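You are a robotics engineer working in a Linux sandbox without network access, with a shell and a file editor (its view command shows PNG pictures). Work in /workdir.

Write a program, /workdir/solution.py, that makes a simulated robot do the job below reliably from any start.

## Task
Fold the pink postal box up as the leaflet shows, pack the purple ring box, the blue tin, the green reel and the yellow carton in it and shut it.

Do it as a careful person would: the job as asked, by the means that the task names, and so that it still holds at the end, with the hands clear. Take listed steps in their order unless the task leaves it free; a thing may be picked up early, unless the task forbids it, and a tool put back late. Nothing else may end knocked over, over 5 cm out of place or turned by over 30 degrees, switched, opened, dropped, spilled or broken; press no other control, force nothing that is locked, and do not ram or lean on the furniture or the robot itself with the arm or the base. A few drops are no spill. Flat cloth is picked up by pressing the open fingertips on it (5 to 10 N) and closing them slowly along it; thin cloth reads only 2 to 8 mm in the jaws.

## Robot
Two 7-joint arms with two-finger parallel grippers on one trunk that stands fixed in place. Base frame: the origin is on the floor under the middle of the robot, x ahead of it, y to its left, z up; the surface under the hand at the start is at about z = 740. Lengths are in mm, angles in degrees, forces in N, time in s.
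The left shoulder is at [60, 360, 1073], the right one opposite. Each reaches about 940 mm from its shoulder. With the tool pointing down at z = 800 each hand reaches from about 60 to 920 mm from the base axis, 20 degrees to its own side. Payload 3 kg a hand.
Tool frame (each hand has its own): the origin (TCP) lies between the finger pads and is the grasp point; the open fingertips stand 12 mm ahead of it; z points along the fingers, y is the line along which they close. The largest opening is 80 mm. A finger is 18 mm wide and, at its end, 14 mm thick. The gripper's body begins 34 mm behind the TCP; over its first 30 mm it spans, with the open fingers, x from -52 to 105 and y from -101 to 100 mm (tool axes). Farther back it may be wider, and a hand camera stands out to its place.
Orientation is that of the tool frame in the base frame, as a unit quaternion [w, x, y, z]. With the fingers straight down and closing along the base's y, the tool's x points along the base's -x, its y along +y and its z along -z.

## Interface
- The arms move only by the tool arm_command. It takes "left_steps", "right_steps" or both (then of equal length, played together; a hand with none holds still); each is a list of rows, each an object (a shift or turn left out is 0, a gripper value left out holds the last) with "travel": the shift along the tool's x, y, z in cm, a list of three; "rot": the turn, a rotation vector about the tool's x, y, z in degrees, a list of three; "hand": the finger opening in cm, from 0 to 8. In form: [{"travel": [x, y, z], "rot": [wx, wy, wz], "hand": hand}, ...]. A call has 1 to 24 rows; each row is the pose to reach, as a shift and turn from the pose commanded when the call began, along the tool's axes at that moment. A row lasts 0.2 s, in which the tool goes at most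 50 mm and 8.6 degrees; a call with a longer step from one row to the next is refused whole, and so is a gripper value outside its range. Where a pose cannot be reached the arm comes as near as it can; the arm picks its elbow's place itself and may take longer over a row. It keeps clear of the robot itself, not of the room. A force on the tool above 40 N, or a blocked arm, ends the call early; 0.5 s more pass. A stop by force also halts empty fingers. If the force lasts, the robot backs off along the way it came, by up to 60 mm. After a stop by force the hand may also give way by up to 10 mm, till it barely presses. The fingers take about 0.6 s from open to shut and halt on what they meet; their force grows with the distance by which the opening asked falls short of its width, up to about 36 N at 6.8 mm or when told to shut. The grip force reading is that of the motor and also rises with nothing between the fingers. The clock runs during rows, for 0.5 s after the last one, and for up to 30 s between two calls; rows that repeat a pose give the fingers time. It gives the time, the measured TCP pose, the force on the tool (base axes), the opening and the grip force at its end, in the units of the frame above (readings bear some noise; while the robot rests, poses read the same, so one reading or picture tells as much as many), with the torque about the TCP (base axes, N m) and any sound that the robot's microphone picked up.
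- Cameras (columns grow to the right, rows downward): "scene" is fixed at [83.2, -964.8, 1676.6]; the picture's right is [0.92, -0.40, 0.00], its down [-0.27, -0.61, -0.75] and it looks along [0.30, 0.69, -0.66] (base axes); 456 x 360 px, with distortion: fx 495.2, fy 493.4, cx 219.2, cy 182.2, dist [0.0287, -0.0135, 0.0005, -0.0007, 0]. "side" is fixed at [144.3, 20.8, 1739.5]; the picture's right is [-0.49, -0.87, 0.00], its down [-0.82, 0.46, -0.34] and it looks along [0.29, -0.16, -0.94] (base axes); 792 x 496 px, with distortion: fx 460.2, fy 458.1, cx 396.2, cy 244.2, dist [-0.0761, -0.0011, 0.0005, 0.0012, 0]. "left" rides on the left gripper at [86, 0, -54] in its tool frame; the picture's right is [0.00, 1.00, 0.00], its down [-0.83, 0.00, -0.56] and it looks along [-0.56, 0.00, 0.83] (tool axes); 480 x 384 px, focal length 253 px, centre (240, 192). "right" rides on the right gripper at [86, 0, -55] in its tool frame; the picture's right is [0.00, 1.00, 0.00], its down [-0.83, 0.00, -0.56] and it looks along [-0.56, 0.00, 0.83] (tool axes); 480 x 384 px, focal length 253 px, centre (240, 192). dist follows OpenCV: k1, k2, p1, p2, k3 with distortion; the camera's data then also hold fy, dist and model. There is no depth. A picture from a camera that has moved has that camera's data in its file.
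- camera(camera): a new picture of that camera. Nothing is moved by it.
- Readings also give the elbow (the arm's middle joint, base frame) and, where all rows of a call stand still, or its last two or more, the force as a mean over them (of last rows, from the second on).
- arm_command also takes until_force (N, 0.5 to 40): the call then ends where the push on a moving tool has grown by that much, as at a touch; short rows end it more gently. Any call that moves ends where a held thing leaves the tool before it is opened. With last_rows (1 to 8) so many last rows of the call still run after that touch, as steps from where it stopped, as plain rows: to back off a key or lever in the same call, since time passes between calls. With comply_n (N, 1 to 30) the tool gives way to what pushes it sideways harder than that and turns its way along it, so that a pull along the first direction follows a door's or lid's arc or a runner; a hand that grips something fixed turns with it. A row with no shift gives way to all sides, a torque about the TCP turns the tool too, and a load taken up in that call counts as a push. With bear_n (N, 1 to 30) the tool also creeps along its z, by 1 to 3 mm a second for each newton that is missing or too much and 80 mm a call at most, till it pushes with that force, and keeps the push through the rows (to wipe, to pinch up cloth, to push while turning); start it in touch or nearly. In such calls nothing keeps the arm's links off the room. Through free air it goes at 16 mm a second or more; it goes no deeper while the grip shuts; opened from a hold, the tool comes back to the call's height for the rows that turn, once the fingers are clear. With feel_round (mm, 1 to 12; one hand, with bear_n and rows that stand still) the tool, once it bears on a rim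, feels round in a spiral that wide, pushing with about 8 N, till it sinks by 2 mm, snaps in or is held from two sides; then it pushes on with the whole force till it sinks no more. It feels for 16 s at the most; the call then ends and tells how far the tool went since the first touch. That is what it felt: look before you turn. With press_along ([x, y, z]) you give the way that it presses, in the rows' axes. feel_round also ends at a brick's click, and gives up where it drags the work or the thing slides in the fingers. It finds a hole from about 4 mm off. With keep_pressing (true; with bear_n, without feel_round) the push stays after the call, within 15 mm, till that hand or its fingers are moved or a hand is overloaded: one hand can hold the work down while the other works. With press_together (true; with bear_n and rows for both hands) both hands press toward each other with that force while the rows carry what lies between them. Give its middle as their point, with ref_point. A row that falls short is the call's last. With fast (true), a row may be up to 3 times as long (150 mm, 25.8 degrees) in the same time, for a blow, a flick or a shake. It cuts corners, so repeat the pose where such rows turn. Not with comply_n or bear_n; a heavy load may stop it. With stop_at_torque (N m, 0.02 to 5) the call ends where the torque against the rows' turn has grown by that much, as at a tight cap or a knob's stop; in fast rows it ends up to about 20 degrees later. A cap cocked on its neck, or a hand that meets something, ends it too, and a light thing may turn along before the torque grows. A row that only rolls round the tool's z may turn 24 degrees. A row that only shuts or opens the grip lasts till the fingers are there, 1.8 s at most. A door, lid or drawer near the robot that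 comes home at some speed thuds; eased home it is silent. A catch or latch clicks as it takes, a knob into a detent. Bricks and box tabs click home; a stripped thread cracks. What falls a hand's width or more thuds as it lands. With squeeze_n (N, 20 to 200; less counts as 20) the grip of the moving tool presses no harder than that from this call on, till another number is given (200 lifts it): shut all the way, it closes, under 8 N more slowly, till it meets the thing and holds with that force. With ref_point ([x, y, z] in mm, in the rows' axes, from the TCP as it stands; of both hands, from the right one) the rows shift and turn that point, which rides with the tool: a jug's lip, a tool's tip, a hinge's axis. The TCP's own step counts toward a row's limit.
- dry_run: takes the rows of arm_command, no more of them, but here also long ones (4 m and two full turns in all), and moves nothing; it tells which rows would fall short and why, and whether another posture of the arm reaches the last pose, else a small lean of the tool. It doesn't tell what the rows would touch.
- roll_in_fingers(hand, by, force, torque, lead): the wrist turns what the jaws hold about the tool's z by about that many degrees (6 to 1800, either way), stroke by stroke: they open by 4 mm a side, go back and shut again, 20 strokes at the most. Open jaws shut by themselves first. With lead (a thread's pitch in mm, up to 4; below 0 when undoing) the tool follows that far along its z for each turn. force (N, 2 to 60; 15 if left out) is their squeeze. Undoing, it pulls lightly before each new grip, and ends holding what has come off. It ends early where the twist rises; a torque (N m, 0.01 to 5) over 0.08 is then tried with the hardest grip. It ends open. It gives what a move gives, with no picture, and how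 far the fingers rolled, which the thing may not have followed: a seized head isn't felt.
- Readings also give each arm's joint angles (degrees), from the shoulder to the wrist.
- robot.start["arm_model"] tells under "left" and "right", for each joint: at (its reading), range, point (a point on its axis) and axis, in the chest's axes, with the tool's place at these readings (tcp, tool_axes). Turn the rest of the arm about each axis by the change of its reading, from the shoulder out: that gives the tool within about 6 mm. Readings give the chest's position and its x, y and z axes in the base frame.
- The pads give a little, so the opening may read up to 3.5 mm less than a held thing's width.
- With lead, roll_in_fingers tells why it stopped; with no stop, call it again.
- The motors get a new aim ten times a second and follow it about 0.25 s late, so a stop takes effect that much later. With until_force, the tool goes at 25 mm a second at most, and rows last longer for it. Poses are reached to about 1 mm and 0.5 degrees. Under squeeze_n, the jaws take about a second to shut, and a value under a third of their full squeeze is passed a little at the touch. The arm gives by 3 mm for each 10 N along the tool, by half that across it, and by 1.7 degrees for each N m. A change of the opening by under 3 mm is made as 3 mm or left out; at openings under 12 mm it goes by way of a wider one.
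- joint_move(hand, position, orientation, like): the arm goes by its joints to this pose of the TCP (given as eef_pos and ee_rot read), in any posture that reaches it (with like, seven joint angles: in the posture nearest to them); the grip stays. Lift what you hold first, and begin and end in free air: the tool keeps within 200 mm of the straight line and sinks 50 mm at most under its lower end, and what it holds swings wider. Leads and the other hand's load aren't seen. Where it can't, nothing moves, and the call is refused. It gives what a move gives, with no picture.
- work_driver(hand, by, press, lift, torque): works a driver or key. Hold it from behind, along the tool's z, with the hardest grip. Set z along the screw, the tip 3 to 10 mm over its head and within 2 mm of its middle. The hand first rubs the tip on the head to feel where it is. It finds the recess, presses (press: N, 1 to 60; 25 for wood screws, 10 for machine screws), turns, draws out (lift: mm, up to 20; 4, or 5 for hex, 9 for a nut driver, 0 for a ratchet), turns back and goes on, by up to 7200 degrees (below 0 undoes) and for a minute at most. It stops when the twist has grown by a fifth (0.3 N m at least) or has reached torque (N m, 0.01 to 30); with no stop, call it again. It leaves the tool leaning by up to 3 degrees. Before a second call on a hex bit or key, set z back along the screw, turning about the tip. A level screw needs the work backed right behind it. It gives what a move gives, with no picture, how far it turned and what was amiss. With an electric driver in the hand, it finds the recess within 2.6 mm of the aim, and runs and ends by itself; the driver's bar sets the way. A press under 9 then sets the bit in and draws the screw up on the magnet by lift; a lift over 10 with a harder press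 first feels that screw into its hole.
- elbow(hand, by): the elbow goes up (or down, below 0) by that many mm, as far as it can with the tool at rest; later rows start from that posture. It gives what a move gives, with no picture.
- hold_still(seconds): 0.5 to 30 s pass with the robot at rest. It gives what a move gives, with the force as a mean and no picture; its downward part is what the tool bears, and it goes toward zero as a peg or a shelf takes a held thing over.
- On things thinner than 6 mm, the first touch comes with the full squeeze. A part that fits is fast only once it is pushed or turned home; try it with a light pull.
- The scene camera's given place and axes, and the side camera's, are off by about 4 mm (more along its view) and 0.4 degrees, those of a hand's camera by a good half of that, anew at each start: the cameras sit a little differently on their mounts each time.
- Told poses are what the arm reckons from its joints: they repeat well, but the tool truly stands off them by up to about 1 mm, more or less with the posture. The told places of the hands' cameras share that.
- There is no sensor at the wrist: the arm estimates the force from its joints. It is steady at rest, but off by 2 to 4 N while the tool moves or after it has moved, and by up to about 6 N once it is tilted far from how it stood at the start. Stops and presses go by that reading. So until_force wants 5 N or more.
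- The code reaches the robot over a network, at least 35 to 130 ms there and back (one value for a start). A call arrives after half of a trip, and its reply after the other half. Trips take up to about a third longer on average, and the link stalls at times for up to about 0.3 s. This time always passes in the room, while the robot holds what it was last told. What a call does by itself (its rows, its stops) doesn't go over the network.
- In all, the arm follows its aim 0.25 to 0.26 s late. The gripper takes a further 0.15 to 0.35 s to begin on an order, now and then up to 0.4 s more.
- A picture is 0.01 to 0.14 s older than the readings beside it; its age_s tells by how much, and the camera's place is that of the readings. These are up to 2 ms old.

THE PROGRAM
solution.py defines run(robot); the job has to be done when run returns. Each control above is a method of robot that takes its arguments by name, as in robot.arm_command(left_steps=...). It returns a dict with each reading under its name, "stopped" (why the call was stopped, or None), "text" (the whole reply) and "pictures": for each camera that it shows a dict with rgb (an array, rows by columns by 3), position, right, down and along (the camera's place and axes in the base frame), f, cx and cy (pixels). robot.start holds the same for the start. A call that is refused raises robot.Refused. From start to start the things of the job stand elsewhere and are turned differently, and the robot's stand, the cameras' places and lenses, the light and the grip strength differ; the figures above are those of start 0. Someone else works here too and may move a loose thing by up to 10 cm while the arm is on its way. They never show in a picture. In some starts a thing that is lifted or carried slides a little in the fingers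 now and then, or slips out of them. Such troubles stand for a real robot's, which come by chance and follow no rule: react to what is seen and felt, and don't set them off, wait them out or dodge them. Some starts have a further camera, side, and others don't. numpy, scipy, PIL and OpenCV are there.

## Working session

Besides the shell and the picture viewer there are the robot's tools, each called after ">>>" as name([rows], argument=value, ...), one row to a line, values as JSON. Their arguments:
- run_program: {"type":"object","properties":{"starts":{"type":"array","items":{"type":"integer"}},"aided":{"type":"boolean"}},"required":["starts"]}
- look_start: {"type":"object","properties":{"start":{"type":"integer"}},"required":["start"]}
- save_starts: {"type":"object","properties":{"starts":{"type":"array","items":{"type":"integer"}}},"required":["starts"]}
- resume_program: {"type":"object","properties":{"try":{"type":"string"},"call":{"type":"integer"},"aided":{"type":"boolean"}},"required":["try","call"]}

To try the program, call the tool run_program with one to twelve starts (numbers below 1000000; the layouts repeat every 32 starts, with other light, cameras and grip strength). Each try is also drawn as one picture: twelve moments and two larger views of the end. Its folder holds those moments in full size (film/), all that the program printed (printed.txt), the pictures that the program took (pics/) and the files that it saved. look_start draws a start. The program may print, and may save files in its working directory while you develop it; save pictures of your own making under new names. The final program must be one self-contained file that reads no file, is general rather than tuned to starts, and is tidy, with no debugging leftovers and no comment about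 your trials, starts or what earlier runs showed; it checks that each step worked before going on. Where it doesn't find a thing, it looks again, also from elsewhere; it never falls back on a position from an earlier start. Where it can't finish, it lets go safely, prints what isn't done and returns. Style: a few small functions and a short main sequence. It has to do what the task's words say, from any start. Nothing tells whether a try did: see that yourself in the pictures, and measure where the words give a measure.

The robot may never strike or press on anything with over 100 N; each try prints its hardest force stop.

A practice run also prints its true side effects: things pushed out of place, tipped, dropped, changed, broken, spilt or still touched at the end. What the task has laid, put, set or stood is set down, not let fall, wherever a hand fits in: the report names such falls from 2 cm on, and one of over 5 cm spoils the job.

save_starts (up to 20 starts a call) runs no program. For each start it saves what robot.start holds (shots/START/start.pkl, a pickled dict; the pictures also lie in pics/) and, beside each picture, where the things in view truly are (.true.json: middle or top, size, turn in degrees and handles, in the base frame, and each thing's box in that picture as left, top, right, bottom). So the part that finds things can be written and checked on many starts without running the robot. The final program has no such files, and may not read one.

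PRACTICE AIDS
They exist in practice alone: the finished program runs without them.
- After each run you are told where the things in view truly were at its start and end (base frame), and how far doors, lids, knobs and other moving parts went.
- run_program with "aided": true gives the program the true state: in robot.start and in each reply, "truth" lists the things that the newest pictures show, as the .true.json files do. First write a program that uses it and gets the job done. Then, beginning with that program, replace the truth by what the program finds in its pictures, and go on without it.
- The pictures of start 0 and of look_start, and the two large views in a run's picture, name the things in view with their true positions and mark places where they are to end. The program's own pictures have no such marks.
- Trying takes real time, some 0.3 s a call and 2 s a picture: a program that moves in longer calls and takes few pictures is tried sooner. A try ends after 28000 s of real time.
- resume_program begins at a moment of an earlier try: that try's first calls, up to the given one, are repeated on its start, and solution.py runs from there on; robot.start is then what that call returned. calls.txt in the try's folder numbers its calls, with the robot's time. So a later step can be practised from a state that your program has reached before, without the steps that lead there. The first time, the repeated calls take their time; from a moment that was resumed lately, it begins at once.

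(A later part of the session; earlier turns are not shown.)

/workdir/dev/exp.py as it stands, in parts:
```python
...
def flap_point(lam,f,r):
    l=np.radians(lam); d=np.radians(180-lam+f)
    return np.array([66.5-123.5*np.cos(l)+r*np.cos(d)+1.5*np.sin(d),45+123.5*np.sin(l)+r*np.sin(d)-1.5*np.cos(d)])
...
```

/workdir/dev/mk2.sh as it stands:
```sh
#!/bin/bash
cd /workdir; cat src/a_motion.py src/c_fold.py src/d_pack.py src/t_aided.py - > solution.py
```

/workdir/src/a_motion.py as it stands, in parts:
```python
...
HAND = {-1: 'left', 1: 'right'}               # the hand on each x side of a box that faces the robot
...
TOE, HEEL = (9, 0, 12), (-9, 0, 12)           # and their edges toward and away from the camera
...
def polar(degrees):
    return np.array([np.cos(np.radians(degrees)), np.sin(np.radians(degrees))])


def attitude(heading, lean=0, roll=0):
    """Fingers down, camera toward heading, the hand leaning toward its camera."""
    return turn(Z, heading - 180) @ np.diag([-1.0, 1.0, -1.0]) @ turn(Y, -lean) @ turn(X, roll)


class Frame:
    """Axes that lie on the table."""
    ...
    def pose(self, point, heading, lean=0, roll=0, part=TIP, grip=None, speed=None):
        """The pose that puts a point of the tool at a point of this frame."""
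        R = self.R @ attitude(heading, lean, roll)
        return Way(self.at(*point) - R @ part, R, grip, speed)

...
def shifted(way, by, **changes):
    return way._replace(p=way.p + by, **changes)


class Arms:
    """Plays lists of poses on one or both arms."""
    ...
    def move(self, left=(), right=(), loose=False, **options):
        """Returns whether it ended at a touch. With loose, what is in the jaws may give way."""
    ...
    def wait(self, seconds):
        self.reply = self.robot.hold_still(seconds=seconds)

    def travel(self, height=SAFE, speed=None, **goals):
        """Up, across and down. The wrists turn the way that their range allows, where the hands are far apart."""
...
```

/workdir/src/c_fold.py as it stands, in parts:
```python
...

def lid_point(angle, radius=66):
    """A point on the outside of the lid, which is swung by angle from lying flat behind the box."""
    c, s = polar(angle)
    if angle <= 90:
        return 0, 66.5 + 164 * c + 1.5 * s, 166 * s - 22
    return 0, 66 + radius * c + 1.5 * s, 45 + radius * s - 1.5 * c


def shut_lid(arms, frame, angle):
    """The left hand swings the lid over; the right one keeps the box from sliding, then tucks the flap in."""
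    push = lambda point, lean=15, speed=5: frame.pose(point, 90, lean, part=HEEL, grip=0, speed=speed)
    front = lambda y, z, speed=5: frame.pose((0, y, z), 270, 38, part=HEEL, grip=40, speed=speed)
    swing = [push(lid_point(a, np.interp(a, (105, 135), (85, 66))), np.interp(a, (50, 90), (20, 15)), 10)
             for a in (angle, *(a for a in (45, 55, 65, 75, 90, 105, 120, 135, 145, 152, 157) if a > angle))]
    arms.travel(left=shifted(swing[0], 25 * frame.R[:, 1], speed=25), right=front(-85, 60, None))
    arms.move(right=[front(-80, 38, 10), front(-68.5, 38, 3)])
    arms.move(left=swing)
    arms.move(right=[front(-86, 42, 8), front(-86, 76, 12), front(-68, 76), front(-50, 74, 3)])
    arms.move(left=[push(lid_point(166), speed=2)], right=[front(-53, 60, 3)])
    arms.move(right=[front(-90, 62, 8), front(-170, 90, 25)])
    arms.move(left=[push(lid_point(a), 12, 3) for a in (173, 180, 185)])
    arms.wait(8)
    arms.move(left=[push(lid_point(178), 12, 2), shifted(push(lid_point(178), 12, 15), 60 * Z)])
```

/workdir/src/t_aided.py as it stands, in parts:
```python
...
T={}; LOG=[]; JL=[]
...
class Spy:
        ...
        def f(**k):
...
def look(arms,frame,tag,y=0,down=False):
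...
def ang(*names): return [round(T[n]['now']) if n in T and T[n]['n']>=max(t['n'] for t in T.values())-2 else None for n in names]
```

View /workdir/pics/m.png

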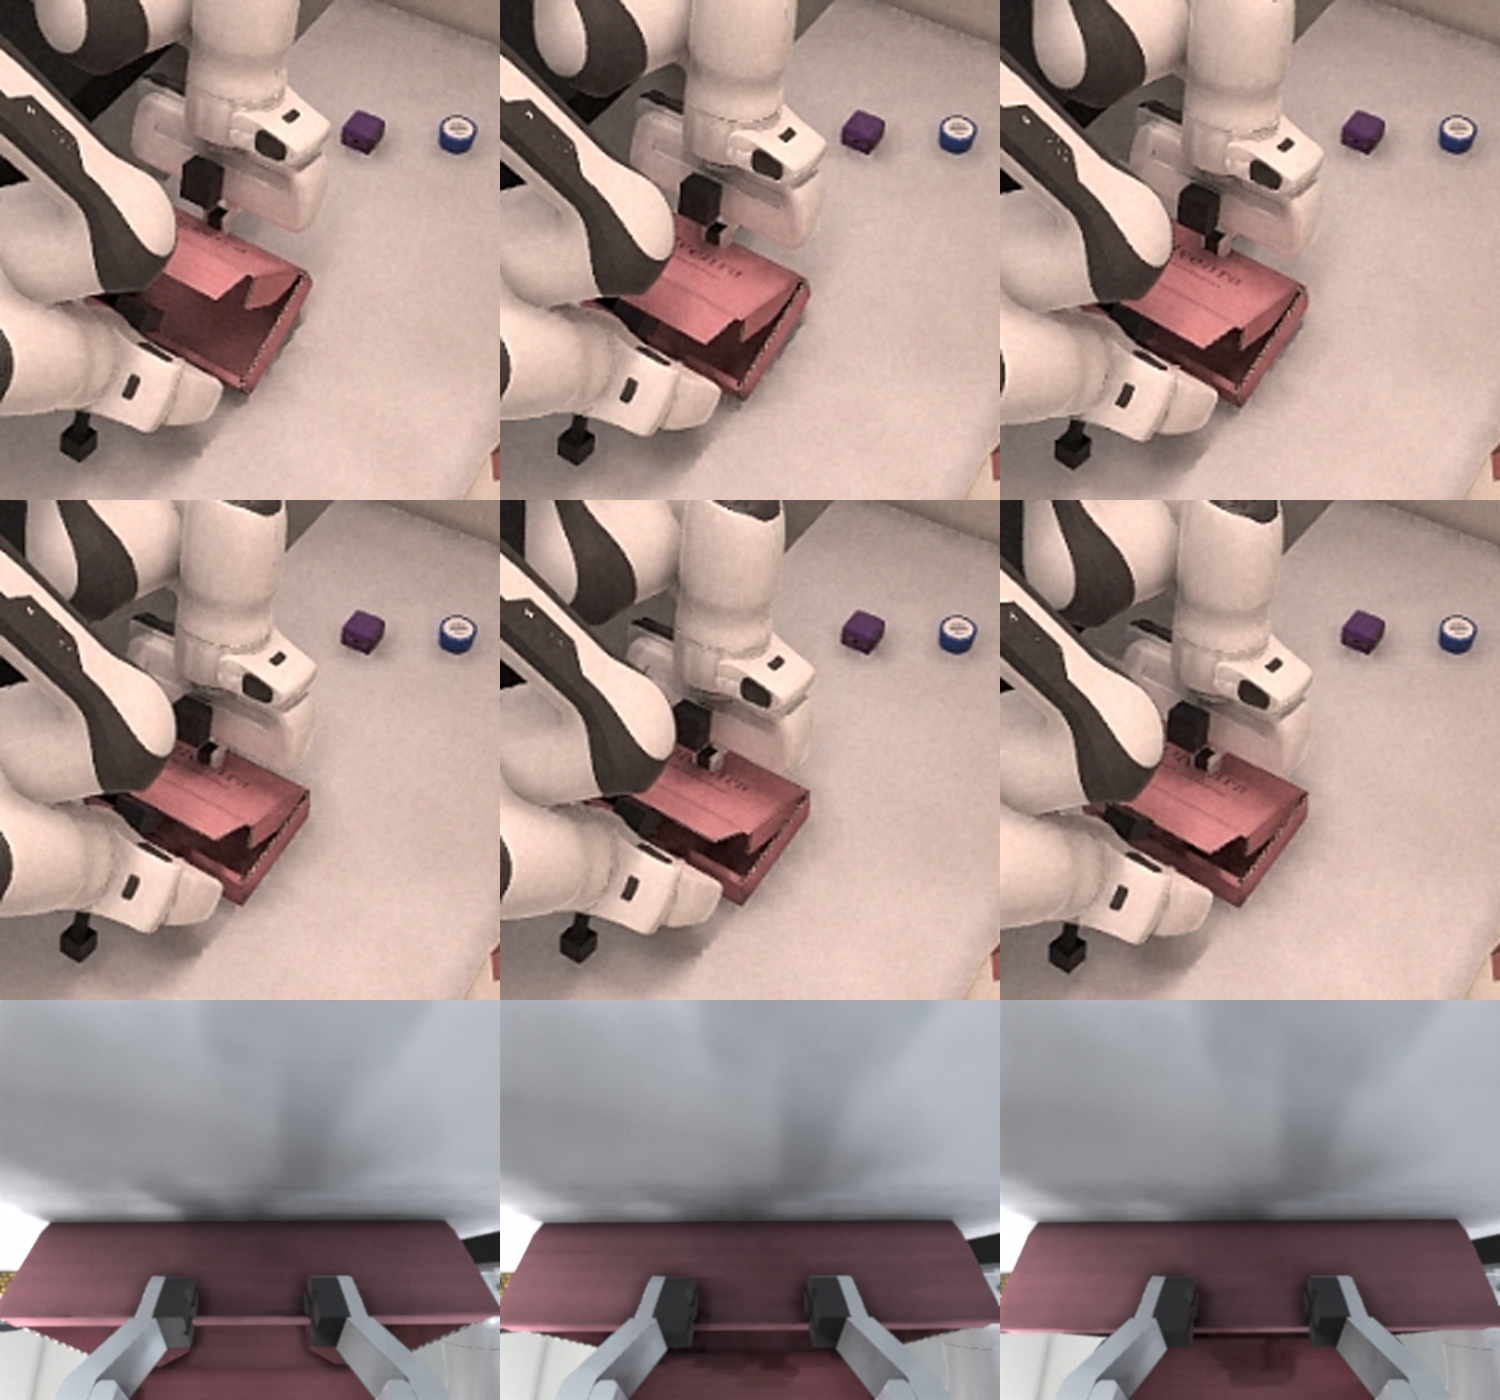

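```bash
cd /workdir
python3 - <<'E'
s=open('src/c_fold.py').read()
s=s.replace("return 0, 66.5 + 164 * c","return 65, 66.5 + 164 * c").replace("return 0, 66 + radius","return 65, 66 + radius")
s=s.replace("frame.pose((0, y, z), 270, 38, part=HEEL, grip=40, speed=speed)","frame.pose((116, y, z), 270, 38, part=HEEL, grip=80, speed=speed)")
open('src/c_fold.py','w').write(s)
E
cat > dev/shut.txt <<'E'
def run(robot):
    arms=Arms(Spy(robot)); f=Frame(500,-41,0); mv=arms.move; k=[0]
    def p():
        arms.robot.camera(camera='scene'); r=arms.reply
        print(ang('back wall','lid','lid flap'),T['box']['centre'][:2],T['box']['yaw'],*[(np.round(r[h+'_eef_pos']-f.origin)[1:].astype(int).tolist(),np.round(r[h+'_force'])[1:].astype(int).tolist()) for h in HAND.values()])
    def fake(left=(),right=(),**o):
        k[0]+=1
        if k[0]==3:
            mv(left=left[:-3]); p()
            mv(left=left[-3:]); p()
        elif k[0]==4:
            mv(right=right[:-1]); p(); mv(right=right[-1:]); p()
        else: mv(left=left,right=right,**o); p()
    arms.move=fake
    shut_lid(arms,f,36); arms.move=mv; f,A,tilt=look(arms,f,'shut',0)
    for k in range(2): arms.wait(15); arms.robot.camera(camera='left'); arms.robot.camera(camera='right'); print([T[n]['now'] for n in ('lid','back wall','lid flap')])
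E
dev/mk2.sh < dev/shut.txt
```

```text
(no output)
```

>>> resume_program(try="072_start16", call=252, aided=true)

```text
start 16: the program ran to its end; ended at 718 s after 31 calls; force stops 0; side effects: none; picture: runs/075_start16/film.png
truly, at the start (base frame, mm): pink postal box middle [537.0, -146.0, 741.0], turned -94.0 degrees; purple ring box middle [636.0, 58.0, 755.0], turned 116.0 degrees; pink postal box inside top [538.0, -146.0, 743.0], turned -94.0 degrees; blue tin middle [612.0, 184.0, 751.0], turned 28.0 degrees; green reel middle [546.0, -335.0, 750.0], turned -8.0 degrees; yellow carton middle [645.0, -336.0, 751.0], turned -37.0 degrees; pink postal box right front ear middle [438.0, -257.0, 741.0], turned to -0.0 degrees (shut 90.0, open 0.0); pink postal box right side middle [528.0, -264.0, 741.0], turned to 0.0 degrees (shut 90.0, open 0.0); pink postal box front wall middle [448.0, -140.0, 741.0], turned to -0.0 degrees (shut 90.0, open 0.0); pink postal box wall top middle [424.0, -138.0, 741.0], turned to -0.0 degrees (shut 90.0, open 0.0); pink postal box inner wall middle [399.0, -136.0, 741.0], turned to 0.0 degrees (shut 90.0, open 0.0); pink postal box right back ear middle [615.0, -270.0, 741.0], turned to 0.0 degrees (shut 90.0, open 0.0); pink postal box left side middle [545.0, -28.0, 741.0], turned to 0.0 degrees (shut 90.0, open 0.0); pink postal box back wall middle [625.0, -153.0, 741.0], turned to -0.0 degrees (shut 90.0, open 0.0); pink postal box left back ear middle [633.0, -35.0, 741.0], turned to 0.0 degrees (shut 90.0, open 0.0); pink postal box left front ear middle [455.0, -22.0, 741.0], turned to -0.0 degrees (shut 90.0, open 0.0)
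truly, at the end (base frame, mm): pink postal box middle [486.0, -93.0, 741.0], turned -15.0 degrees; purple ring box middle [520.0, 285.0, 755.0], turned 90.0 degrees; pink postal box inside top [486.0, -92.0, 743.0], turned -15.0 degrees; blue tin middle [620.0, 345.0, 751.0], turned 30.0 degrees; green reel middle [546.0, -335.0, 750.0], turned -8.0 degrees; yellow carton middle [645.0, -336.0, 751.0], turned -37.0 degrees; pink postal box lid flap middle [499.0, -43.0, 908.0], turned to 27.1 degrees (shut 90.0, open 0.0); pink postal box left lid wing middle [413.0, -10.0, 834.0], turned to 90.6 degrees (shut 90.0, open 0.0); pink postal box lid middle [506.0, -18.0, 835.0], turned to 52.1 degrees (shut 90.0, open 0.0); pink postal box wall top middle [469.0, -155.0, 785.0], turned to 83.5 degrees (shut 90.0, open 0.0); pink postal box front wall middle [469.0, -158.0, 763.0], turned to 89.3 degrees (shut 90.0, open 0.0); pink postal box inner wall middle [470.0, -151.0, 764.0], turned to 95.5 degrees (shut 90.0, open 0.0); pink postal box right lid wing middle [590.0, -57.0, 834.0], turned to 93.5 degrees (shut 90.0, open 0.0); pink postal box left back ear middle [433.0, -13.0, 763.0], turned to 89.0 degrees (shut 90.0, open 0.0); pink postal box left side middle [393.0, -68.0, 763.0], turned to 90.1 degrees (shut 90.0, open 0.0); pink postal box back wall middle [507.0, -16.0, 759.0], turned to 51.9 degrees (shut 90.0, open 0.0)
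truly, parts that move: pink postal box right front ear turns from 90 (shut) to 0 (open) degrees: -0 at the start, -0 to -0 on the way, -0 at the end; pink postal box right side turns from 90 (shut) to 0 (open) degrees: 0 at the start, 0 to 88.9 on the way, 88.9 at the end; pink postal box front wall turns from 90 (shut) to 0 (open) degrees: -0 at the start, -0 to 90.6 on the way, 89.3 at the end; pink postal box wall top turns from 90 (shut) to 0 (open) degrees: -0 at the start, -0 to 84.2 on the way, 83.5 at the end; pink postal box inner wall turns from 90 (shut) to 0 (open) degrees: 0 at the start, 0 to 95.5 on the way, 95.5 at the end; pink postal box right back ear turns from 90 (shut) to 0 (open) degrees: 0 at the start, 0 to 106.7 on the way, 88.1 at the end; pink postal box left side turns from 90 (shut) to 0 (open) degrees: 0 at the start, 0 to 90.2 on the way, 90.1 at the end; pink postal box back wall turns from 90 (shut) to 0 (open) degrees: -0 at the start, -0 to 91.3 on the way, 51.9 at the end
[35, 0, 58] [500.0, -41.0] 0.0 ([237, 83], [-1, 0]) ([-100, 64], [2, 3])
[35, 0, 58] [500.0, -41.0] 0.0 ([238, 83], [-1, -1]) ([-84, 42], [2, 2])
[91, 54, 59] [499.0, -39.0] 1.0 ([34, 104], [4, 4]) ([-86, 41], [-2, 0])
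[91, 65, 58] [497.0, -43.0] 0.0 ([18, 82], [1, 5]) ([-84, 42], [1, 2])
[90, 63, 66] [498.0, -43.0] 0.0 ([19, 84], [3, 7]) ([-84, 80], [-2, 0])
[91, 60, 98] [498.0, -44.0] 0.0 ([20, 87], [7, 15]) ([-68, 76], [-4, -4])
[91, 66, 101] [498.0, -44.0] 0.0 ([16, 80], [7, 17]) ([-70, 62], [-3, -3])
[90, 74, 53] [497.0, -43.0] 0.0 ([14, 72], [-2, 4]) ([-184, 95], [3, 1])
[91, 86, 21] [498.0, -43.0] 0.0 ([11, 61], [3, 24]) ([-184, 95], [3, 2])
[55, 54, 27] [486.0, -93.0] -15.0 ([11, 119], [-2, 2]) ([-185, 94], [2, 2])
#25 shut 486 -93 -15 0 bw52 fw89 iw96 lbe89 lf27 lid52 llw91 ls90 rbe88 rlw94 rs89 wt84
[52.1, 51.9, 27.1]
[52.1, 51.9, 27.1]
```

```bash
cd /workdir; python3 - <<'E'
s=open('src/c_fold.py').read()
a=s.index('def shut_lid')
s=s[:a]+'''def flap_point(angle, fold):
    """A point on the outside of the flap, 21 mm from its crease, with the lid swung by angle."""
    return (65, 44.5) + 123.5 * polar(angle) + 21 * polar(angle + fold) + 1.5 * polar(angle + fold - 90)


def shut_lid(arms, frame, angle):
    """The left hand swings the lid over; a right finger keeps the box from sliding, then tucks the flap in."""
    push = lambda point, lean=20, speed=5: frame.pose(point, 90, lean, part=HEEL, grip=0, speed=speed)
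    front = lambda y, z, speed=5, lean=38: frame.pose((116, y, z), 270, lean, part=HEEL, grip=80, speed=speed)
    swing = [push(lid_point(a, np.interp(a, (105, 135), (85, 66))), speed=10)
             for a in (angle, *(a for a in (45, 55, 65, 75, 90, 105, 120, 135, 145, 152, 157) if a > angle))]
    arms.travel(left=shifted(swing[0], 25 * frame.R[:, 1], speed=25), right=front(-85, 60, None))
    arms.move(right=[front(-80, 38, 10), front(-68.5, 38, 3)])
    arms.move(left=swing)
    arms.move(right=[front(-95, 42, 8), front(-95, 98, 15),
                     *(front(*flap_point(156, fold), 4, 28) for fold in (35, 55, 75, 95, 110))])
    arms.move(left=[push(lid_point(170), speed=2)], right=[front(*flap_point(167, 106), 3, 28)])
    arms.move(right=[front(-85, 62, 4, 28), front(-170, 90, 25)])
    arms.move(left=[push(lid_point(a), 12, 3) for a in (175, 180, 186)])
    arms.wait(8)
    arms.move(left=[push(lid_point(178), 12, 2), shifted(push(lid_point(178), 12, 15), 60 * Z)])
'''
open('src/c_fold.py','w').write(s)
E
dev/mk2.sh < dev/shut.txt
```

```text
(no output)
```

>>> resume_program(try="072_start16", call=252, aided=true)

```text
start 16: the program ran to its end; ended at 720 s after 31 calls; force stops 0; side effects: none; picture: runs/076_start16/film.png
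truly, at the start (base frame, mm): pink postal box middle [537.0, -146.0, 741.0], turned -94.0 degrees; purple ring box middle [636.0, 58.0, 755.0], turned 116.0 degrees; pink postal box inside top [538.0, -146.0, 743.0], turned -94.0 degrees; blue tin middle [612.0, 184.0, 751.0], turned 28.0 degrees; green reel middle [546.0, -335.0, 750.0], turned -8.0 degrees; yellow carton middle [645.0, -336.0, 751.0], turned -37.0 degrees; pink postal box right front ear middle [438.0, -257.0, 741.0], turned to -0.0 degrees (shut 90.0, open 0.0); pink postal box right side middle [528.0, -264.0, 741.0], turned to 0.0 degrees (shut 90.0, open 0.0); pink postal box front wall middle [448.0, -140.0, 741.0], turned to -0.0 degrees (shut 90.0, open 0.0); pink postal box wall top middle [424.0, -138.0, 741.0], turned to -0.0 degrees (shut 90.0, open 0.0); pink postal box inner wall middle [399.0, -136.0, 741.0], turned to 0.0 degrees (shut 90.0, open 0.0); pink postal box right back ear middle [615.0, -270.0, 741.0], turned to 0.0 degrees (shut 90.0, open 0.0); pink postal box left side middle [545.0, -28.0, 741.0], turned to 0.0 degrees (shut 90.0, open 0.0); pink postal box back wall middle [625.0, -153.0, 741.0], turned to -0.0 degrees (shut 90.0, open 0.0); pink postal box left back ear middle [633.0, -35.0, 741.0], turned to 0.0 degrees (shut 90.0, open 0.0); pink postal box left front ear middle [455.0, -22.0, 741.0], turned to -0.0 degrees (shut 90.0, open 0.0)
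truly, at the end (base frame, mm): pink postal box middle [485.0, -83.0, 741.0], turned -16.0 degrees; purple ring box middle [520.0, 285.0, 755.0], turned 90.0 degrees; pink postal box inside top [485.0, -81.0, 743.0], turned -16.0 degrees; blue tin middle [620.0, 345.0, 751.0], turned 30.0 degrees; green reel middle [546.0, -335.0, 750.0], turned -8.0 degrees; yellow carton middle [645.0, -336.0, 751.0], turned -37.0 degrees; pink postal box lid flap middle [499.0, -33.0, 908.0], turned to 25.7 degrees (shut 90.0, open 0.0); pink postal box left lid wing middle [413.0, 1.0, 834.0], turned to 90.6 degrees (shut 90.0, open 0.0); pink postal box lid middle [506.0, -8.0, 835.0], turned to 52.3 degrees (shut 90.0, open 0.0); pink postal box wall top middle [468.0, -144.0, 785.0], turned to 83.4 degrees (shut 90.0, open 0.0); pink postal box front wall middle [467.0, -147.0, 763.0], turned to 89.3 degrees (shut 90.0, open 0.0); pink postal box inner wall middle [469.0, -141.0, 764.0], turned to 95.6 degrees (shut 90.0, open 0.0); pink postal box right lid wing middle [589.0, -48.0, 834.0], turned to 93.5 degrees (shut 90.0, open 0.0); pink postal box left back ear middle [433.0, -2.0, 763.0], turned to 89.0 degrees (shut 90.0, open 0.0); pink postal box back wall middle [507.0, -6.0, 759.0], turned to 51.8 degrees (shut 90.0, open 0.0); pink postal box left side middle [392.0, -57.0, 763.0], turned to 90.1 degrees (shut 90.0, open 0.0)
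truly, parts that move: pink postal box right front ear turns from 90 (shut) to 0 (open) degrees: -0 at the start, -0 to -0 on the way, -0 at the end; pink postal box right side turns from 90 (shut) to 0 (open) degrees: 0 at the start, 0 to 88.9 on the way, 88.9 at the end; pink postal box front wall turns from 90 (shut) to 0 (open) degrees: -0 at the start, -0 to 90.6 on the way, 89.3 at the end; pink postal box wall top turns from 90 (shut) to 0 (open) degrees: -0 at the start, -0 to 84.2 on the way, 83.4 at the end; pink postal box inner wall turns from 90 (shut) to 0 (open) degrees: 0 at the start, 0 to 95.6 on the way, 95.6 at the end; pink postal box right back ear turns from 90 (shut) to 0 (open) degrees: 0 at the start, 0 to 110.2 on the way, 88.1 at the end; pink postal box left side turns from 90 (shut) to 0 (open) degrees: 0 at the start, 0 to 90.2 on the way, 90.1 at the end; pink postal box back wall turns from 90 (shut) to 0 (open) degrees: -0 at the start, -0 to 91.5 on the way, 51.8 at the end
[35, 0, 58] [500.0, -41.0] 0.0 ([237, 83], [-1, 0]) ([-100, 64], [2, 3])
[35, 0, 58] [500.0, -41.0] 0.0 ([238, 83], [-1, -1]) ([-84, 42], [2, 2])
[92, 50, 59] [498.0, -41.0] 1.0 ([37, 103], [9, 5]) ([-88, 41], [-7, -1])
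[91, 64, 58] [495.0, -43.0] 0.0 ([18, 81], [2, 4]) ([-84, 42], [-1, 2])
[90, 67, 77] [495.0, -40.0] 1.0 ([19, 81], [3, 2]) ([-71, 82], [-1, 3])
[90, 67, 89] [495.0, -38.0] 1.0 ([19, 81], [4, 2]) ([-66, 80], [-4, 2])
[91, 75, 77] [495.0, -36.0] 1.0 ([16, 73], [6, 18]) ([-72, 62], [-5, 11])
[90, 83, 53] [495.0, -37.0] 1.0 ([14, 67], [-2, 2]) ([-184, 95], [3, 2])
[91, 87, 9] [495.0, -37.0] 1.0 ([11, 61], [3, 25]) ([-184, 95], [3, 3])
[58, 57, 26] [485.0, -82.0] -15.0 ([11, 119], [0, 0]) ([-185, 94], [4, 1])
#25 shut 485 -83 -16 0 bw52 fw89 iw96 lbe89 lf26 lid52 llw91 ls90 rbe88 rlw94 rs89 wt83
[52.3, 51.8, 25.7]
[52.3, 51.8, 25.7]
```

```bash
cd /workdir; python3 - <<'E'
s=open('src/c_fold.py').read()
s=s.replace("""    arms.move(right=[front(-95, 42, 8), front(-95, 98, 15),
                     *(front(*flap_point(156, fold), 4, 28) for fold in (35, 55, 75, 95, 110))])
    arms.move(left=[push(lid_point(170), speed=2)], right=[front(*flap_point(167, 106), 3, 28)])
""","""    arms.move(right=[front(-95, 42, 8), front(-95, 98, 15), *(front(*flap_point(155, a), 4, 28) for a in (35, 55, 80))])
    arms.move(left=[push(lid_point(162), speed=2)], right=[front(-44, 77, 2, 28)])
    arms.move(left=[push(lid_point(173), speed=2)], right=[front(-50, 56, 3, 28)])
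""")
open('src/c_fold.py','w').write(s)
E
dev/mk2.sh < dev/shut.txt
```

```text
(no output)
```

>>> resume_program(try="072_start16", call=252, aided=true)

```text
start 16: the program crashed; ended at 671 s after 16 calls; force stops 1, the hardest at 62 N; side effects: postal lid is still touched; postal flap is still touched; picture: runs/077_start16/film.png
truly, at the start (base frame, mm): pink postal box middle [537.0, -146.0, 741.0], turned -94.0 degrees; purple ring box middle [636.0, 58.0, 755.0], turned 116.0 degrees; pink postal box inside top [538.0, -146.0, 743.0], turned -94.0 degrees; blue tin middle [612.0, 184.0, 751.0], turned 28.0 degrees; green reel middle [546.0, -335.0, 750.0], turned -8.0 degrees; yellow carton middle [645.0, -336.0, 751.0], turned -37.0 degrees; pink postal box right front ear middle [438.0, -257.0, 741.0], turned to -0.0 degrees (shut 90.0, open 0.0); pink postal box right side middle [528.0, -264.0, 741.0], turned to 0.0 degrees (shut 90.0, open 0.0); pink postal box front wall middle [448.0, -140.0, 741.0], turned to -0.0 degrees (shut 90.0, open 0.0); pink postal box wall top middle [424.0, -138.0, 741.0], turned to -0.0 degrees (shut 90.0, open 0.0); pink postal box inner wall middle [399.0, -136.0, 741.0], turned to 0.0 degrees (shut 90.0, open 0.0); pink postal box right back ear middle [615.0, -270.0, 741.0], turned to 0.0 degrees (shut 90.0, open 0.0); pink postal box left side middle [545.0, -28.0, 741.0], turned to 0.0 degrees (shut 90.0, open 0.0); pink postal box back wall middle [625.0, -153.0, 741.0], turned to -0.0 degrees (shut 90.0, open 0.0); pink postal box left back ear middle [633.0, -35.0, 741.0], turned to 0.0 degrees (shut 90.0, open 0.0); pink postal box left front ear middle [455.0, -22.0, 741.0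], turned to -0.0 degrees (shut 90.0, open 0.0)
truly, at the end (base frame, mm): pink postal box middle [496.0, -37.0, 741.0], turned 3.0 degrees; purple ring box middle [520.0, 285.0, 755.0], turned 90.0 degrees; pink postal box inside top [496.0, -35.0, 743.0], turned 3.0 degrees; blue tin middle [620.0, 345.0, 751.0], turned 30.0 degrees; green reel middle [546.0, -335.0, 750.0], turned -8.0 degrees; yellow carton middle [645.0, -336.0, 751.0], turned -37.0 degrees; pink postal box right lid wing middle [587.0, -32.0, 784.0], turned to 93.6 degrees (shut 90.0, open 0.0); pink postal box right side middle [593.0, -33.0, 763.0], turned to 88.8 degrees (shut 90.0, open 0.0); pink postal box lid middle [496.0, -30.0, 799.0], turned to 76.9 degrees (shut 90.0, open 0.0); pink postal box right back ear middle [566.0, 30.0, 763.0], turned to 89.5 degrees (shut 90.0, open 0.0); pink postal box lid flap middle [499.0, -99.0, 800.0], turned to 68.4 degrees (shut 90.0, open 0.0); pink postal box back wall middle [493.0, 30.0, 763.0], turned to 89.3 degrees (shut 90.0, open 0.0); pink postal box wall top middle [499.0, -101.0, 785.0], turned to 83.5 degrees (shut 90.0, open 0.0); pink postal box inner wall middle [499.0, -97.0, 764.0], turned to 95.5 degrees (shut 90.0, open 0.0); pink postal box front wall middle [499.0, -104.0, 763.0], turned to 89.3 degrees (shut 90.0, open 0.0); pink postal box left back ear middle [421.0, 23.0, 763.0], turned to 89.5 degrees (shut 90.0, open 0.0)
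truly, parts that move: pink postal box right front ear turns from 90 (shut) to 0 (open) degrees: -0 at the start, -0 to -0 on the way, -0 at the end; pink postal box right side turns from 90 (shut) to 0 (open) degrees: 0 at the start, 0 to 88.9 on the way, 88.8 at the end; pink postal box front wall turns from 90 (shut) to 0 (open) degrees: -0 at the start, -0 to 90.6 on the way, 89.3 at the end; pink postal box wall top turns from 90 (shut) to 0 (open) degrees: -0 at the start, -0 to 84.2 on the way, 83.5 at the end; pink postal box inner wall turns from 90 (shut) to 0 (open) degrees: 0 at the start, 0 to 95.5 on the way, 95.5 at the end; pink postal box right back ear turns from 90 (shut) to 0 (open) degrees: 0 at the start, 0 to 111.8 on the way, 89.5 at the end; pink postal box left side turns from 90 (shut) to 0 (open) degrees: 0 at the start, 0 to 90.2 on the way, 90.2 at the end; pink postal box back wall turns from 90 (shut) to 0 (open) degrees: -0 at the start, -0 to 91.6 on the way, 89.3 at the end
[35, 0, 58] [500.0, -41.0] 0.0 ([237, 83], [-1, 0]) ([-100, 64], [2, 3])
[35, 0, 58] [500.0, -41.0] 0.0 ([238, 83], [-1, 0]) ([-84, 42], [3, 2])
[92, 50, 58] [500.0, -42.0] 1.0 ([37, 103], [10, 6]) ([-89, 41], [-7, -1])
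[91, 64, 58] [498.0, -43.0] 0.0 ([18, 81], [2, 4]) ([-84, 42], [0, 2])
[91, 64, 58] [497.0, -44.0] 0.0 ([18, 81], [-1, 3]) ([-80, 94], [3, 2])
[90, 66, 73] [497.0, -42.0] 0.0 ([18, 81], [1, 2]) ([-75, 87], [0, 2])
[90, 72, 85] [498.0, -36.0] 1.0 ([18, 77], [5, 7]) ([-61, 84], [-4, 1])
 #16 stopped in row 8 (left hand): the force on the tool passed its limit at 62 N (the readings are from after the stop); the commanded pose is now the mea
Traceback (most recent call last):
  File "solution.py", line 614, in run
    shut_lid(arms,f,36); arms.move=mv; f,A,tilt=look(arms,f,'shut',0)
    ~~~~~~~~^^^^^^^^^^^
  File "solution.py", line 432, in shut_lid
    arms.move(left=[push(lid_point(173), speed=2)], right=[front(-50, 56, 3, 28)])
    ~~~~~~~~~^^^^^^^^^^^^^^^^^^^^^^^^^^^^^^^^^^^^^^^^^^^^^^^^^^^^^^^^^^^^^^^^^^^^^
  File "solution.py", line 612, in fake
    else: mv(left=left,right=right,**o); p()
          ~~^^^^^^^^^^^^^^^^^^^^^^^^^^^
  File "solution.py", line 129, in move
    raise Trouble(stop)
<run_path>.Trouble: stopped in row 8 (left hand): the force on the tool passed its limit at 62 N (the readings are from after the stop); the commanded pose is now the measured one
```

```bash
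cd /workdir
python3 - <<'E'
s=open('src/c_fold.py').read()
a=s.index('def lid_point')
s=s[:a]+'''def lid_pose(frame, angle, speed):
    """One finger on the outside of the lid, swung by angle from lying flat; the other ends up behind the back wall."""
    hinge = (66.5, 1.5) + 43 * polar(min(angle, 90))
    radius = 101 if angle <= 90 else np.interp(angle, (90, 120, 157, 180), (101, 80, 76, 71))
    y, z = hinge + radius * polar(angle) + (1.5 + 7 * abs(polar(angle - 153)[1])) * polar(angle - 90)
    return frame.pose((58, y, z), 180, 0, ROLL, (0, -45, 12), 76, speed)


def shut_lid(arms, frame, angle):
    """The left hand swings the lid over; a right finger keeps the box from sliding, then tucks the flap in."""
    front = lambda y, z, speed, lean=38: frame.pose((120, y, z), 270, lean, part=HEEL, grip=80, speed=speed)
    swing = [lid_pose(frame, a, 10) for a in (angle, *(a for a in (45, 60, 75, 90, 105, 120, 135, 147, 157) if a > angle))]
    arms.travel(left=shifted(swing[0], 25 * frame.R[:, 1], speed=25), right=front(-85, 60, None))
    arms.move(right=[front(-80, 38, 10), front(-68.5, 38, 3)])
    arms.move(left=swing)
    arms.move(right=[front(-95, 42, 8), front(-95, 92, 15), front(-68, 88, 6, 30), front(-48, 76, 3, 30)])
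    arms.move(left=[lid_pose(frame, 172, 2)], right=[front(-50, 58, 2, 30)])
    arms.move(right=[front(-85, 64, 4, 30), front(-170, 90, 25)])
    arms.move(left=[lid_pose(frame, a, 2) for a in (180, 185)])
    arms.wait(8)
    arms.move(left=[lid_pose(frame, 177, 2), shifted(lid_pose(frame, 177, 8), frame.R @ (0, 25, 50))])
'''
exec(open('src/a_motion.py').read())
for r in (27,-27): R=attitude(180,0,r); print(r,-R[:,2],R@(0,-45,12))
open('src/c_fold.py','w').write(s)
E
```

```text
27 [-0.          0.4539905   0.89100652] [  0.         -45.54317959   9.7374942 ]
-27 [-0.         -0.4539905   0.89100652] [  0.         -34.64740759 -31.12165078]
```

```bash
cd /workdir; sed -i 's/180, 0, ROLL,/180, 0, 27,/' src/c_fold.py; dev/mk2.sh < dev/shut.txt
```

```text
(no output)
```

>>> resume_program(try="072_start16", call=252, aided=true)

```text
start 16: the program crashed; ended at 674 s after 17 calls; force stops 1, the hardest at 46 N; side effects: postal lid is still touched; picture: runs/078_start16/film.png
truly, at the start (base frame, mm): pink postal box middle [537.0, -146.0, 741.0], turned -94.0 degrees; purple ring box middle [636.0, 58.0, 755.0], turned 116.0 degrees; pink postal box inside top [538.0, -146.0, 743.0], turned -94.0 degrees; blue tin middle [612.0, 184.0, 751.0], turned 28.0 degrees; green reel middle [546.0, -335.0, 750.0], turned -8.0 degrees; yellow carton middle [645.0, -336.0, 751.0], turned -37.0 degrees; pink postal box right front ear middle [438.0, -257.0, 741.0], turned to -0.0 degrees (shut 90.0, open 0.0); pink postal box right side middle [528.0, -264.0, 741.0], turned to 0.0 degrees (shut 90.0, open 0.0); pink postal box front wall middle [448.0, -140.0, 741.0], turned to -0.0 degrees (shut 90.0, open 0.0); pink postal box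 wall top middle [424.0, -138.0, 741.0], turned to -0.0 degrees (shut 90.0, open 0.0); pink postal box inner wall middle [399.0, -136.0, 741.0], turned to 0.0 degrees (shut 90.0, open 0.0); pink postal box right back ear middle [615.0, -270.0, 741.0], turned to 0.0 degrees (shut 90.0, open 0.0); pink postal box left side middle [545.0, -28.0, 741.0], turned to 0.0 degrees (shut 90.0, open 0.0); pink postal box back wall middle [625.0, -153.0, 741.0], turned to -0.0 degrees (shut 90.0, open 0.0); pink postal box left back ear middle [633.0, -35.0, 741.0], turned to 0.0 degrees (shut 90.0, open 0.0); pink postal box left front ear middle [455.0, -22.0, 741.0], turned to -0.0 degrees (shut 90.0, open 0.0)
truly, at the end (base frame, mm): pink postal box middle [501.0, -47.0, 741.0], turned 2.0 degrees; purple ring box middle [520.0, 285.0, 755.0], turned 90.0 degrees; pink postal box inside top [501.0, -45.0, 743.0], turned 2.0 degrees; blue tin middle [620.0, 345.0, 751.0], turned 30.0 degrees; green reel middle [546.0, -335.0, 750.0], turned -8.0 degrees; yellow carton middle [645.0, -336.0, 751.0], turned -37.0 degrees; pink postal box right back ear middle [571.0, 19.0, 763.0], turned to 89.4 degrees (shut 90.0, open 0.0); pink postal box right lid wing middle [592.0, -42.0, 787.0], turned to 93.6 degrees (shut 90.0, open 0.0); pink postal box right side middle [598.0, -43.0, 763.0], turned to 88.8 degrees (shut 90.0, open 0.0); pink postal box lid middle [501.0, -39.0, 802.0], turned to 74.9 degrees (shut 90.0, open 0.0); pink postal box back wall middle [499.0, 20.0, 763.0], turned to 88.9 degrees (shut 90.0, open 0.0); pink postal box lid flap middle [504.0, -110.0, 807.0], turned to 59.3 degrees (shut 90.0, open 0.0); pink postal box wall top middle [504.0, -110.0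, 785.0], turned to 84.6 degrees (shut 90.0, open 0.0); pink postal box inner wall middle [504.0, -107.0, 764.0], turned to 94.4 degrees (shut 90.0, open 0.0); pink postal box front wall middle [504.0, -114.0, 763.0], turned to 89.3 degrees (shut 90.0, open 0.0); pink postal box left back ear middle [427.0, 13.0, 763.0], turned to 89.5 degrees (shut 90.0, open 0.0)
truly, parts that move: pink postal box right front ear turns from 90 (shut) to 0 (open) degrees: -0 at the start, -0 to -0 on the way, -0 at the end; pink postal box right side turns from 90 (shut) to 0 (open) degrees: 0 at the start, 0 to 88.9 on the way, 88.8 at the end; pink postal box front wall turns from 90 (shut) to 0 (open) degrees: -0 at the start, -0 to 89.4 on the way, 89.3 at the end; pink postal box wall top turns from 90 (shut) to 0 (open) degrees: -0 at the start, -0 to 84.6 on the way, 84.6 at the end; pink postal box inner wall turns from 90 (shut) to 0 (open) degrees: 0 at the start, 0 to 94.8 on the way, 94.4 at the end; pink postal box right back ear turns from 90 (shut) to 0 (open) degrees: 0 at the start, 0 to 90.1 on the way, 89.4 at the end; pink postal box left side turns from 90 (shut) to 0 (open) degrees: 0 at the start, 0 to 90.2 on the way, 90.2 at the end; pink postal box back wall turns from 90 (shut) to 0 (open) degrees: -0 at the start, -0 to 90.6 on the way, 88.9 at the end
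[34, 0, 58] [500.0, -41.0] 0.0 ([258, 70], [-1, 0]) ([-100, 64], [3, 3])
[34, 0, 58] [500.0, -41.0] 0.0 ([258, 69], [0, 1]) ([-83, 42], [3, 2])
[91, 28, 59] [500.0, -46.0] 3.0 ([77, 107], [-1, 2]) ([-84, 42], [2, 3])
[91, 66, 59] [499.0, -45.0] 3.0 ([42, 66], [-2, 2]) ([-83, 42], [3, 3])
[91, 65, 59] [500.0, -45.0] 3.0 ([43, 67], [-2, 3]) ([-82, 94], [1, 2])
[89, 69, 90] [500.0, -41.0] 3.0 ([44, 67], [2, 3]) ([-63, 83], [-2, 4])
[91, 72, 91] [500.0, -41.0] 3.0 ([43, 58], [8, 22]) ([-68, 66], [-5, 3])
[91, 72, 90] [501.0, -43.0] 3.0 ([41, 58], [6, 19]) ([-184, 95], [3, 3])
 #17 stopped in row 8 (left hand): the force on the tool passed its limit at 46 N (the readings are from after the stop); the commanded pose is now the mea
Traceback (most recent call last):
  File "solution.py", line 606, in run
    shut_lid(arms,f,36); arms.move=mv; f,A,tilt=look(arms,f,'shut',0)
    ~~~~~~~~^^^^^^^^^^^
  File "solution.py", line 426, in shut_lid
    arms.move(left=[lid_pose(frame, a, 2) for a in (180, 185)])
    ~~~~~~~~~^^^^^^^^^^^^^^^^^^^^^^^^^^^^^^^^^^^^^^^^^^^^^^^^^^
  File "solution.py", line 604, in fake
    else: mv(left=left,right=right,**o); p()
          ~~^^^^^^^^^^^^^^^^^^^^^^^^^^^
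  File "solution.py", line 129, in move
    raise Trouble(stop)
<run_path>.Trouble: stopped in row 8 (left hand): the force on the tool passed its limit at 46 N (the readings are from after the stop); the commanded pose is now the measured one
```

```bash
cd /workdir; python3 - <<'E'
s=open('src/c_fold.py').read()
a=s.index('def shut_lid')
s=s[:a]+'''def shut_lid(arms, frame, angle):
    """The left hand swings the lid over; the right one keeps the box from sliding, then tucks the flap in."""
    stop = lambda y, z, speed: frame.pose((35, y, z), 270, 43, part=HEEL, grip=80, speed=speed)
    tuck = lambda y, z, speed: frame.pose((118, y, z), 270, 30, part=HEEL, grip=80, speed=speed)
    swing = [lid_pose(frame, a, 10) for a in (angle, *(a for a in (45, 60, 75, 90, 105, 120, 135, 147, 157) if a > angle))]
    arms.travel(left=shifted(swing[0], 25 * frame.R[:, 1], speed=25), right=stop(-85, 60, None))
    arms.move(right=[stop(-80, 40, 10), stop(-68.5, 40, 3)])
    arms.move(left=swing)
    arms.move(right=[stop(-105, 42, 8), tuck(-105, 50, 15), tuck(-95, 86, 15), tuck(-70, 82, 6), tuck(-45, 68, 3)])
    arms.move(left=[lid_pose(frame, 172, 2)], right=[tuck(-46, 58, 2)])
    arms.move(right=[tuck(-85, 64, 4), tuck(-170, 90, 25)])
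    arms.move(left=[lid_pose(frame, a, 2) for a in (180, 185)])
    arms.wait(8)
    arms.move(left=[lid_pose(frame, 177, 2), shifted(lid_pose(frame, 177, 8), frame.R @ (0, 25, 50))])
'''
s=s.replace("frame.pose((58, y, z), 180, 0, 27","frame.pose((62, y, z), 180, 0, 27")
open('src/c_fold.py','w').write(s)
E
dev/mk2.sh < dev/shut.txt
```

```text
(no output)
```

>>> resume_program(try="072_start16", call=252, aided=true)

```text
start 16: the program ran to its end; ended at 724 s after 30 calls; force stops 0; side effects: none; picture: runs/079_start16/film.png
truly, at the start (base frame, mm): pink postal box middle [537.0, -146.0, 741.0], turned -94.0 degrees; purple ring box middle [636.0, 58.0, 755.0], turned 116.0 degrees; pink postal box inside top [538.0, -146.0, 743.0], turned -94.0 degrees; blue tin middle [612.0, 184.0, 751.0], turned 28.0 degrees; green reel middle [546.0, -335.0, 750.0], turned -8.0 degrees; yellow carton middle [645.0, -336.0, 751.0], turned -37.0 degrees; pink postal box right front ear middle [438.0, -257.0, 741.0], turned to -0.0 degrees (shut 90.0, open 0.0); pink postal box right side middle [528.0, -264.0, 741.0], turned to 0.0 degrees (shut 90.0, open 0.0); pink postal box front wall middle [448.0, -140.0, 741.0], turned to -0.0 degrees (shut 90.0, open 0.0); pink postal box wall top middle [424.0, -138.0, 741.0], turned to -0.0 degrees (shut 90.0, open 0.0); pink postal box inner wall middle [399.0, -136.0, 741.0], turned to 0.0 degrees (shut 90.0, open 0.0); pink postal box right back ear middle [615.0, -270.0, 741.0], turned to 0.0 degrees (shut 90.0, open 0.0); pink postal box left side middle [545.0, -28.0, 741.0], turned to 0.0 degrees (shut 90.0, open 0.0); pink postal box back wall middle [625.0, -153.0, 741.0], turned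 to -0.0 degrees (shut 90.0, open 0.0); pink postal box left back ear middle [633.0, -35.0, 741.0], turned to 0.0 degrees (shut 90.0, open 0.0); pink postal box left front ear middle [455.0, -22.0, 741.0], turned to -0.0 degrees (shut 90.0, open 0.0)
truly, at the end (base frame, mm): pink postal box middle [498.0, -43.0, 741.0], turned 1.0 degrees; purple ring box middle [520.0, 285.0, 755.0], turned 90.0 degrees; pink postal box inside top [498.0, -41.0, 743.0], turned 1.0 degrees; blue tin middle [620.0, 345.0, 751.0], turned 30.0 degrees; green reel middle [546.0, -335.0, 750.0], turned -8.0 degrees; yellow carton middle [645.0, -336.0, 751.0], turned -37.0 degrees; pink postal box wall top middle [499.0, -106.0, 785.0], turned to 84.1 degrees (shut 90.0, open 0.0); pink postal box left back ear middle [425.0, 20.0, 763.0], turned to 89.4 degrees (shut 90.0, open 0.0); pink postal box front wall middle [499.0, -110.0, 763.0], turned to 89.3 degrees (shut 90.0, open 0.0); pink postal box back wall middle [497.0, 25.0, 763.0], turned to 87.3 degrees (shut 90.0, open 0.0); pink postal box inner wall middle [499.0, -103.0, 764.0], turned to 94.9 degrees (shut 90.0, open 0.0); pink postal box lid flap middle [499.0, -98.0, 761.0], turned to 83.7 degrees (shut 90.0, open 0.0); pink postal box lid middle [498.0, -36.0, 781.0], turned to 95.8 degrees (shut 90.0, open 0.0); pink postal box right back ear middle [569.0, 22.0, 763.0], turned to 89.5 degrees (shut 90.0, open 0.0); pink postal box left lid wing middle [406.0, -39.0, 765.0], turned to 90.0 degrees (shut 90.0, open 0.0); pink postal box left side middle [402.0, -44.0, 763.0], turned to 90.2 degrees (shut 90.0, open 0.0)
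truly, parts that move: pink postal box right front ear turns from 90 (shut) to 0 (open) degrees: -0 at the start, -0 to -0 on the way, -0 at the end; pink postal box right side turns from 90 (shut) to 0 (open) degrees: 0 at the start, 0 to 89.7 on the way, 89.7 at the end; pink postal box front wall turns from 90 (shut) to 0 (open) degrees: -0 at the start, -0 to 89.3 on the way, 89.3 at the end; pink postal box wall top turns from 90 (shut) to 0 (open) degrees: -0 at the start, -0 to 84.2 on the way, 84.1 at the end; pink postal box inner wall turns from 90 (shut) to 0 (open) degrees: 0 at the start, 0 to 94.9 on the way, 94.9 at the end; pink postal box right back ear turns from 90 (shut) to 0 (open) degrees: 0 at the start, 0 to 90.1 on the way, 89.5 at the end; pink postal box left side turns from 90 (shut) to 0 (open) degrees: 0 at the start, 0 to 90.2 on the way, 90.2 at the end; pink postal box back wall turns from 90 (shut) to 0 (open) degrees: -0 at the start, -0 to 90.6 on the way, 87.3 at the end
[None, 0, 58] [500.0, -41.0] 0.0 ([258, 70], [-1, 0]) ([-100, 63], [3, 3])
[35, 0, 58] [500.0, -41.0] 0.0 ([258, 70], [-1, -1]) ([-84, 43], [3, 2])
[91, 28, 59] [499.0, -42.0] 0.0 ([76, 107], [-1, 2]) ([-84, 43], [2, 3])
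[91, 65, 59] [499.0, -42.0] 0.0 ([42, 67], [-1, 2]) ([-84, 43], [2, 3])
[91, 65, 59] [499.0, -42.0] 0.0 ([42, 67], [-2, 2]) ([-84, 88], [2, 3])
[89, 69, 104] [499.0, -39.0] 1.0 ([44, 67], [0, 2]) ([-61, 74], [-2, 1])
[86, 84, 97] [500.0, -39.0] 1.0 ([44, 52], [7, 9]) ([-63, 64], [-4, 3])
[86, 84, 91] [499.0, -43.0] 1.0 ([41, 50], [1, 6]) ([-184, 96], [3, 2])
[87, 96, 84] [498.0, -43.0] 1.0 ([40, 35], [-1, 5]) ([-184, 96], [3, 3])
[87, 96, 84] [498.0, -43.0] 1.0 ([66, 93], [-2, 1]) ([-184, 96], [3, 3])
#24 shut 498 -43 1 0 bw87 fw89 iw95 lbe89 lf84 lid96 llw90 ls90 rbe90 rlw92 rs90 wt84
[95.8, 87.3, 83.7]
[95.8, 87.3, 83.7]
```

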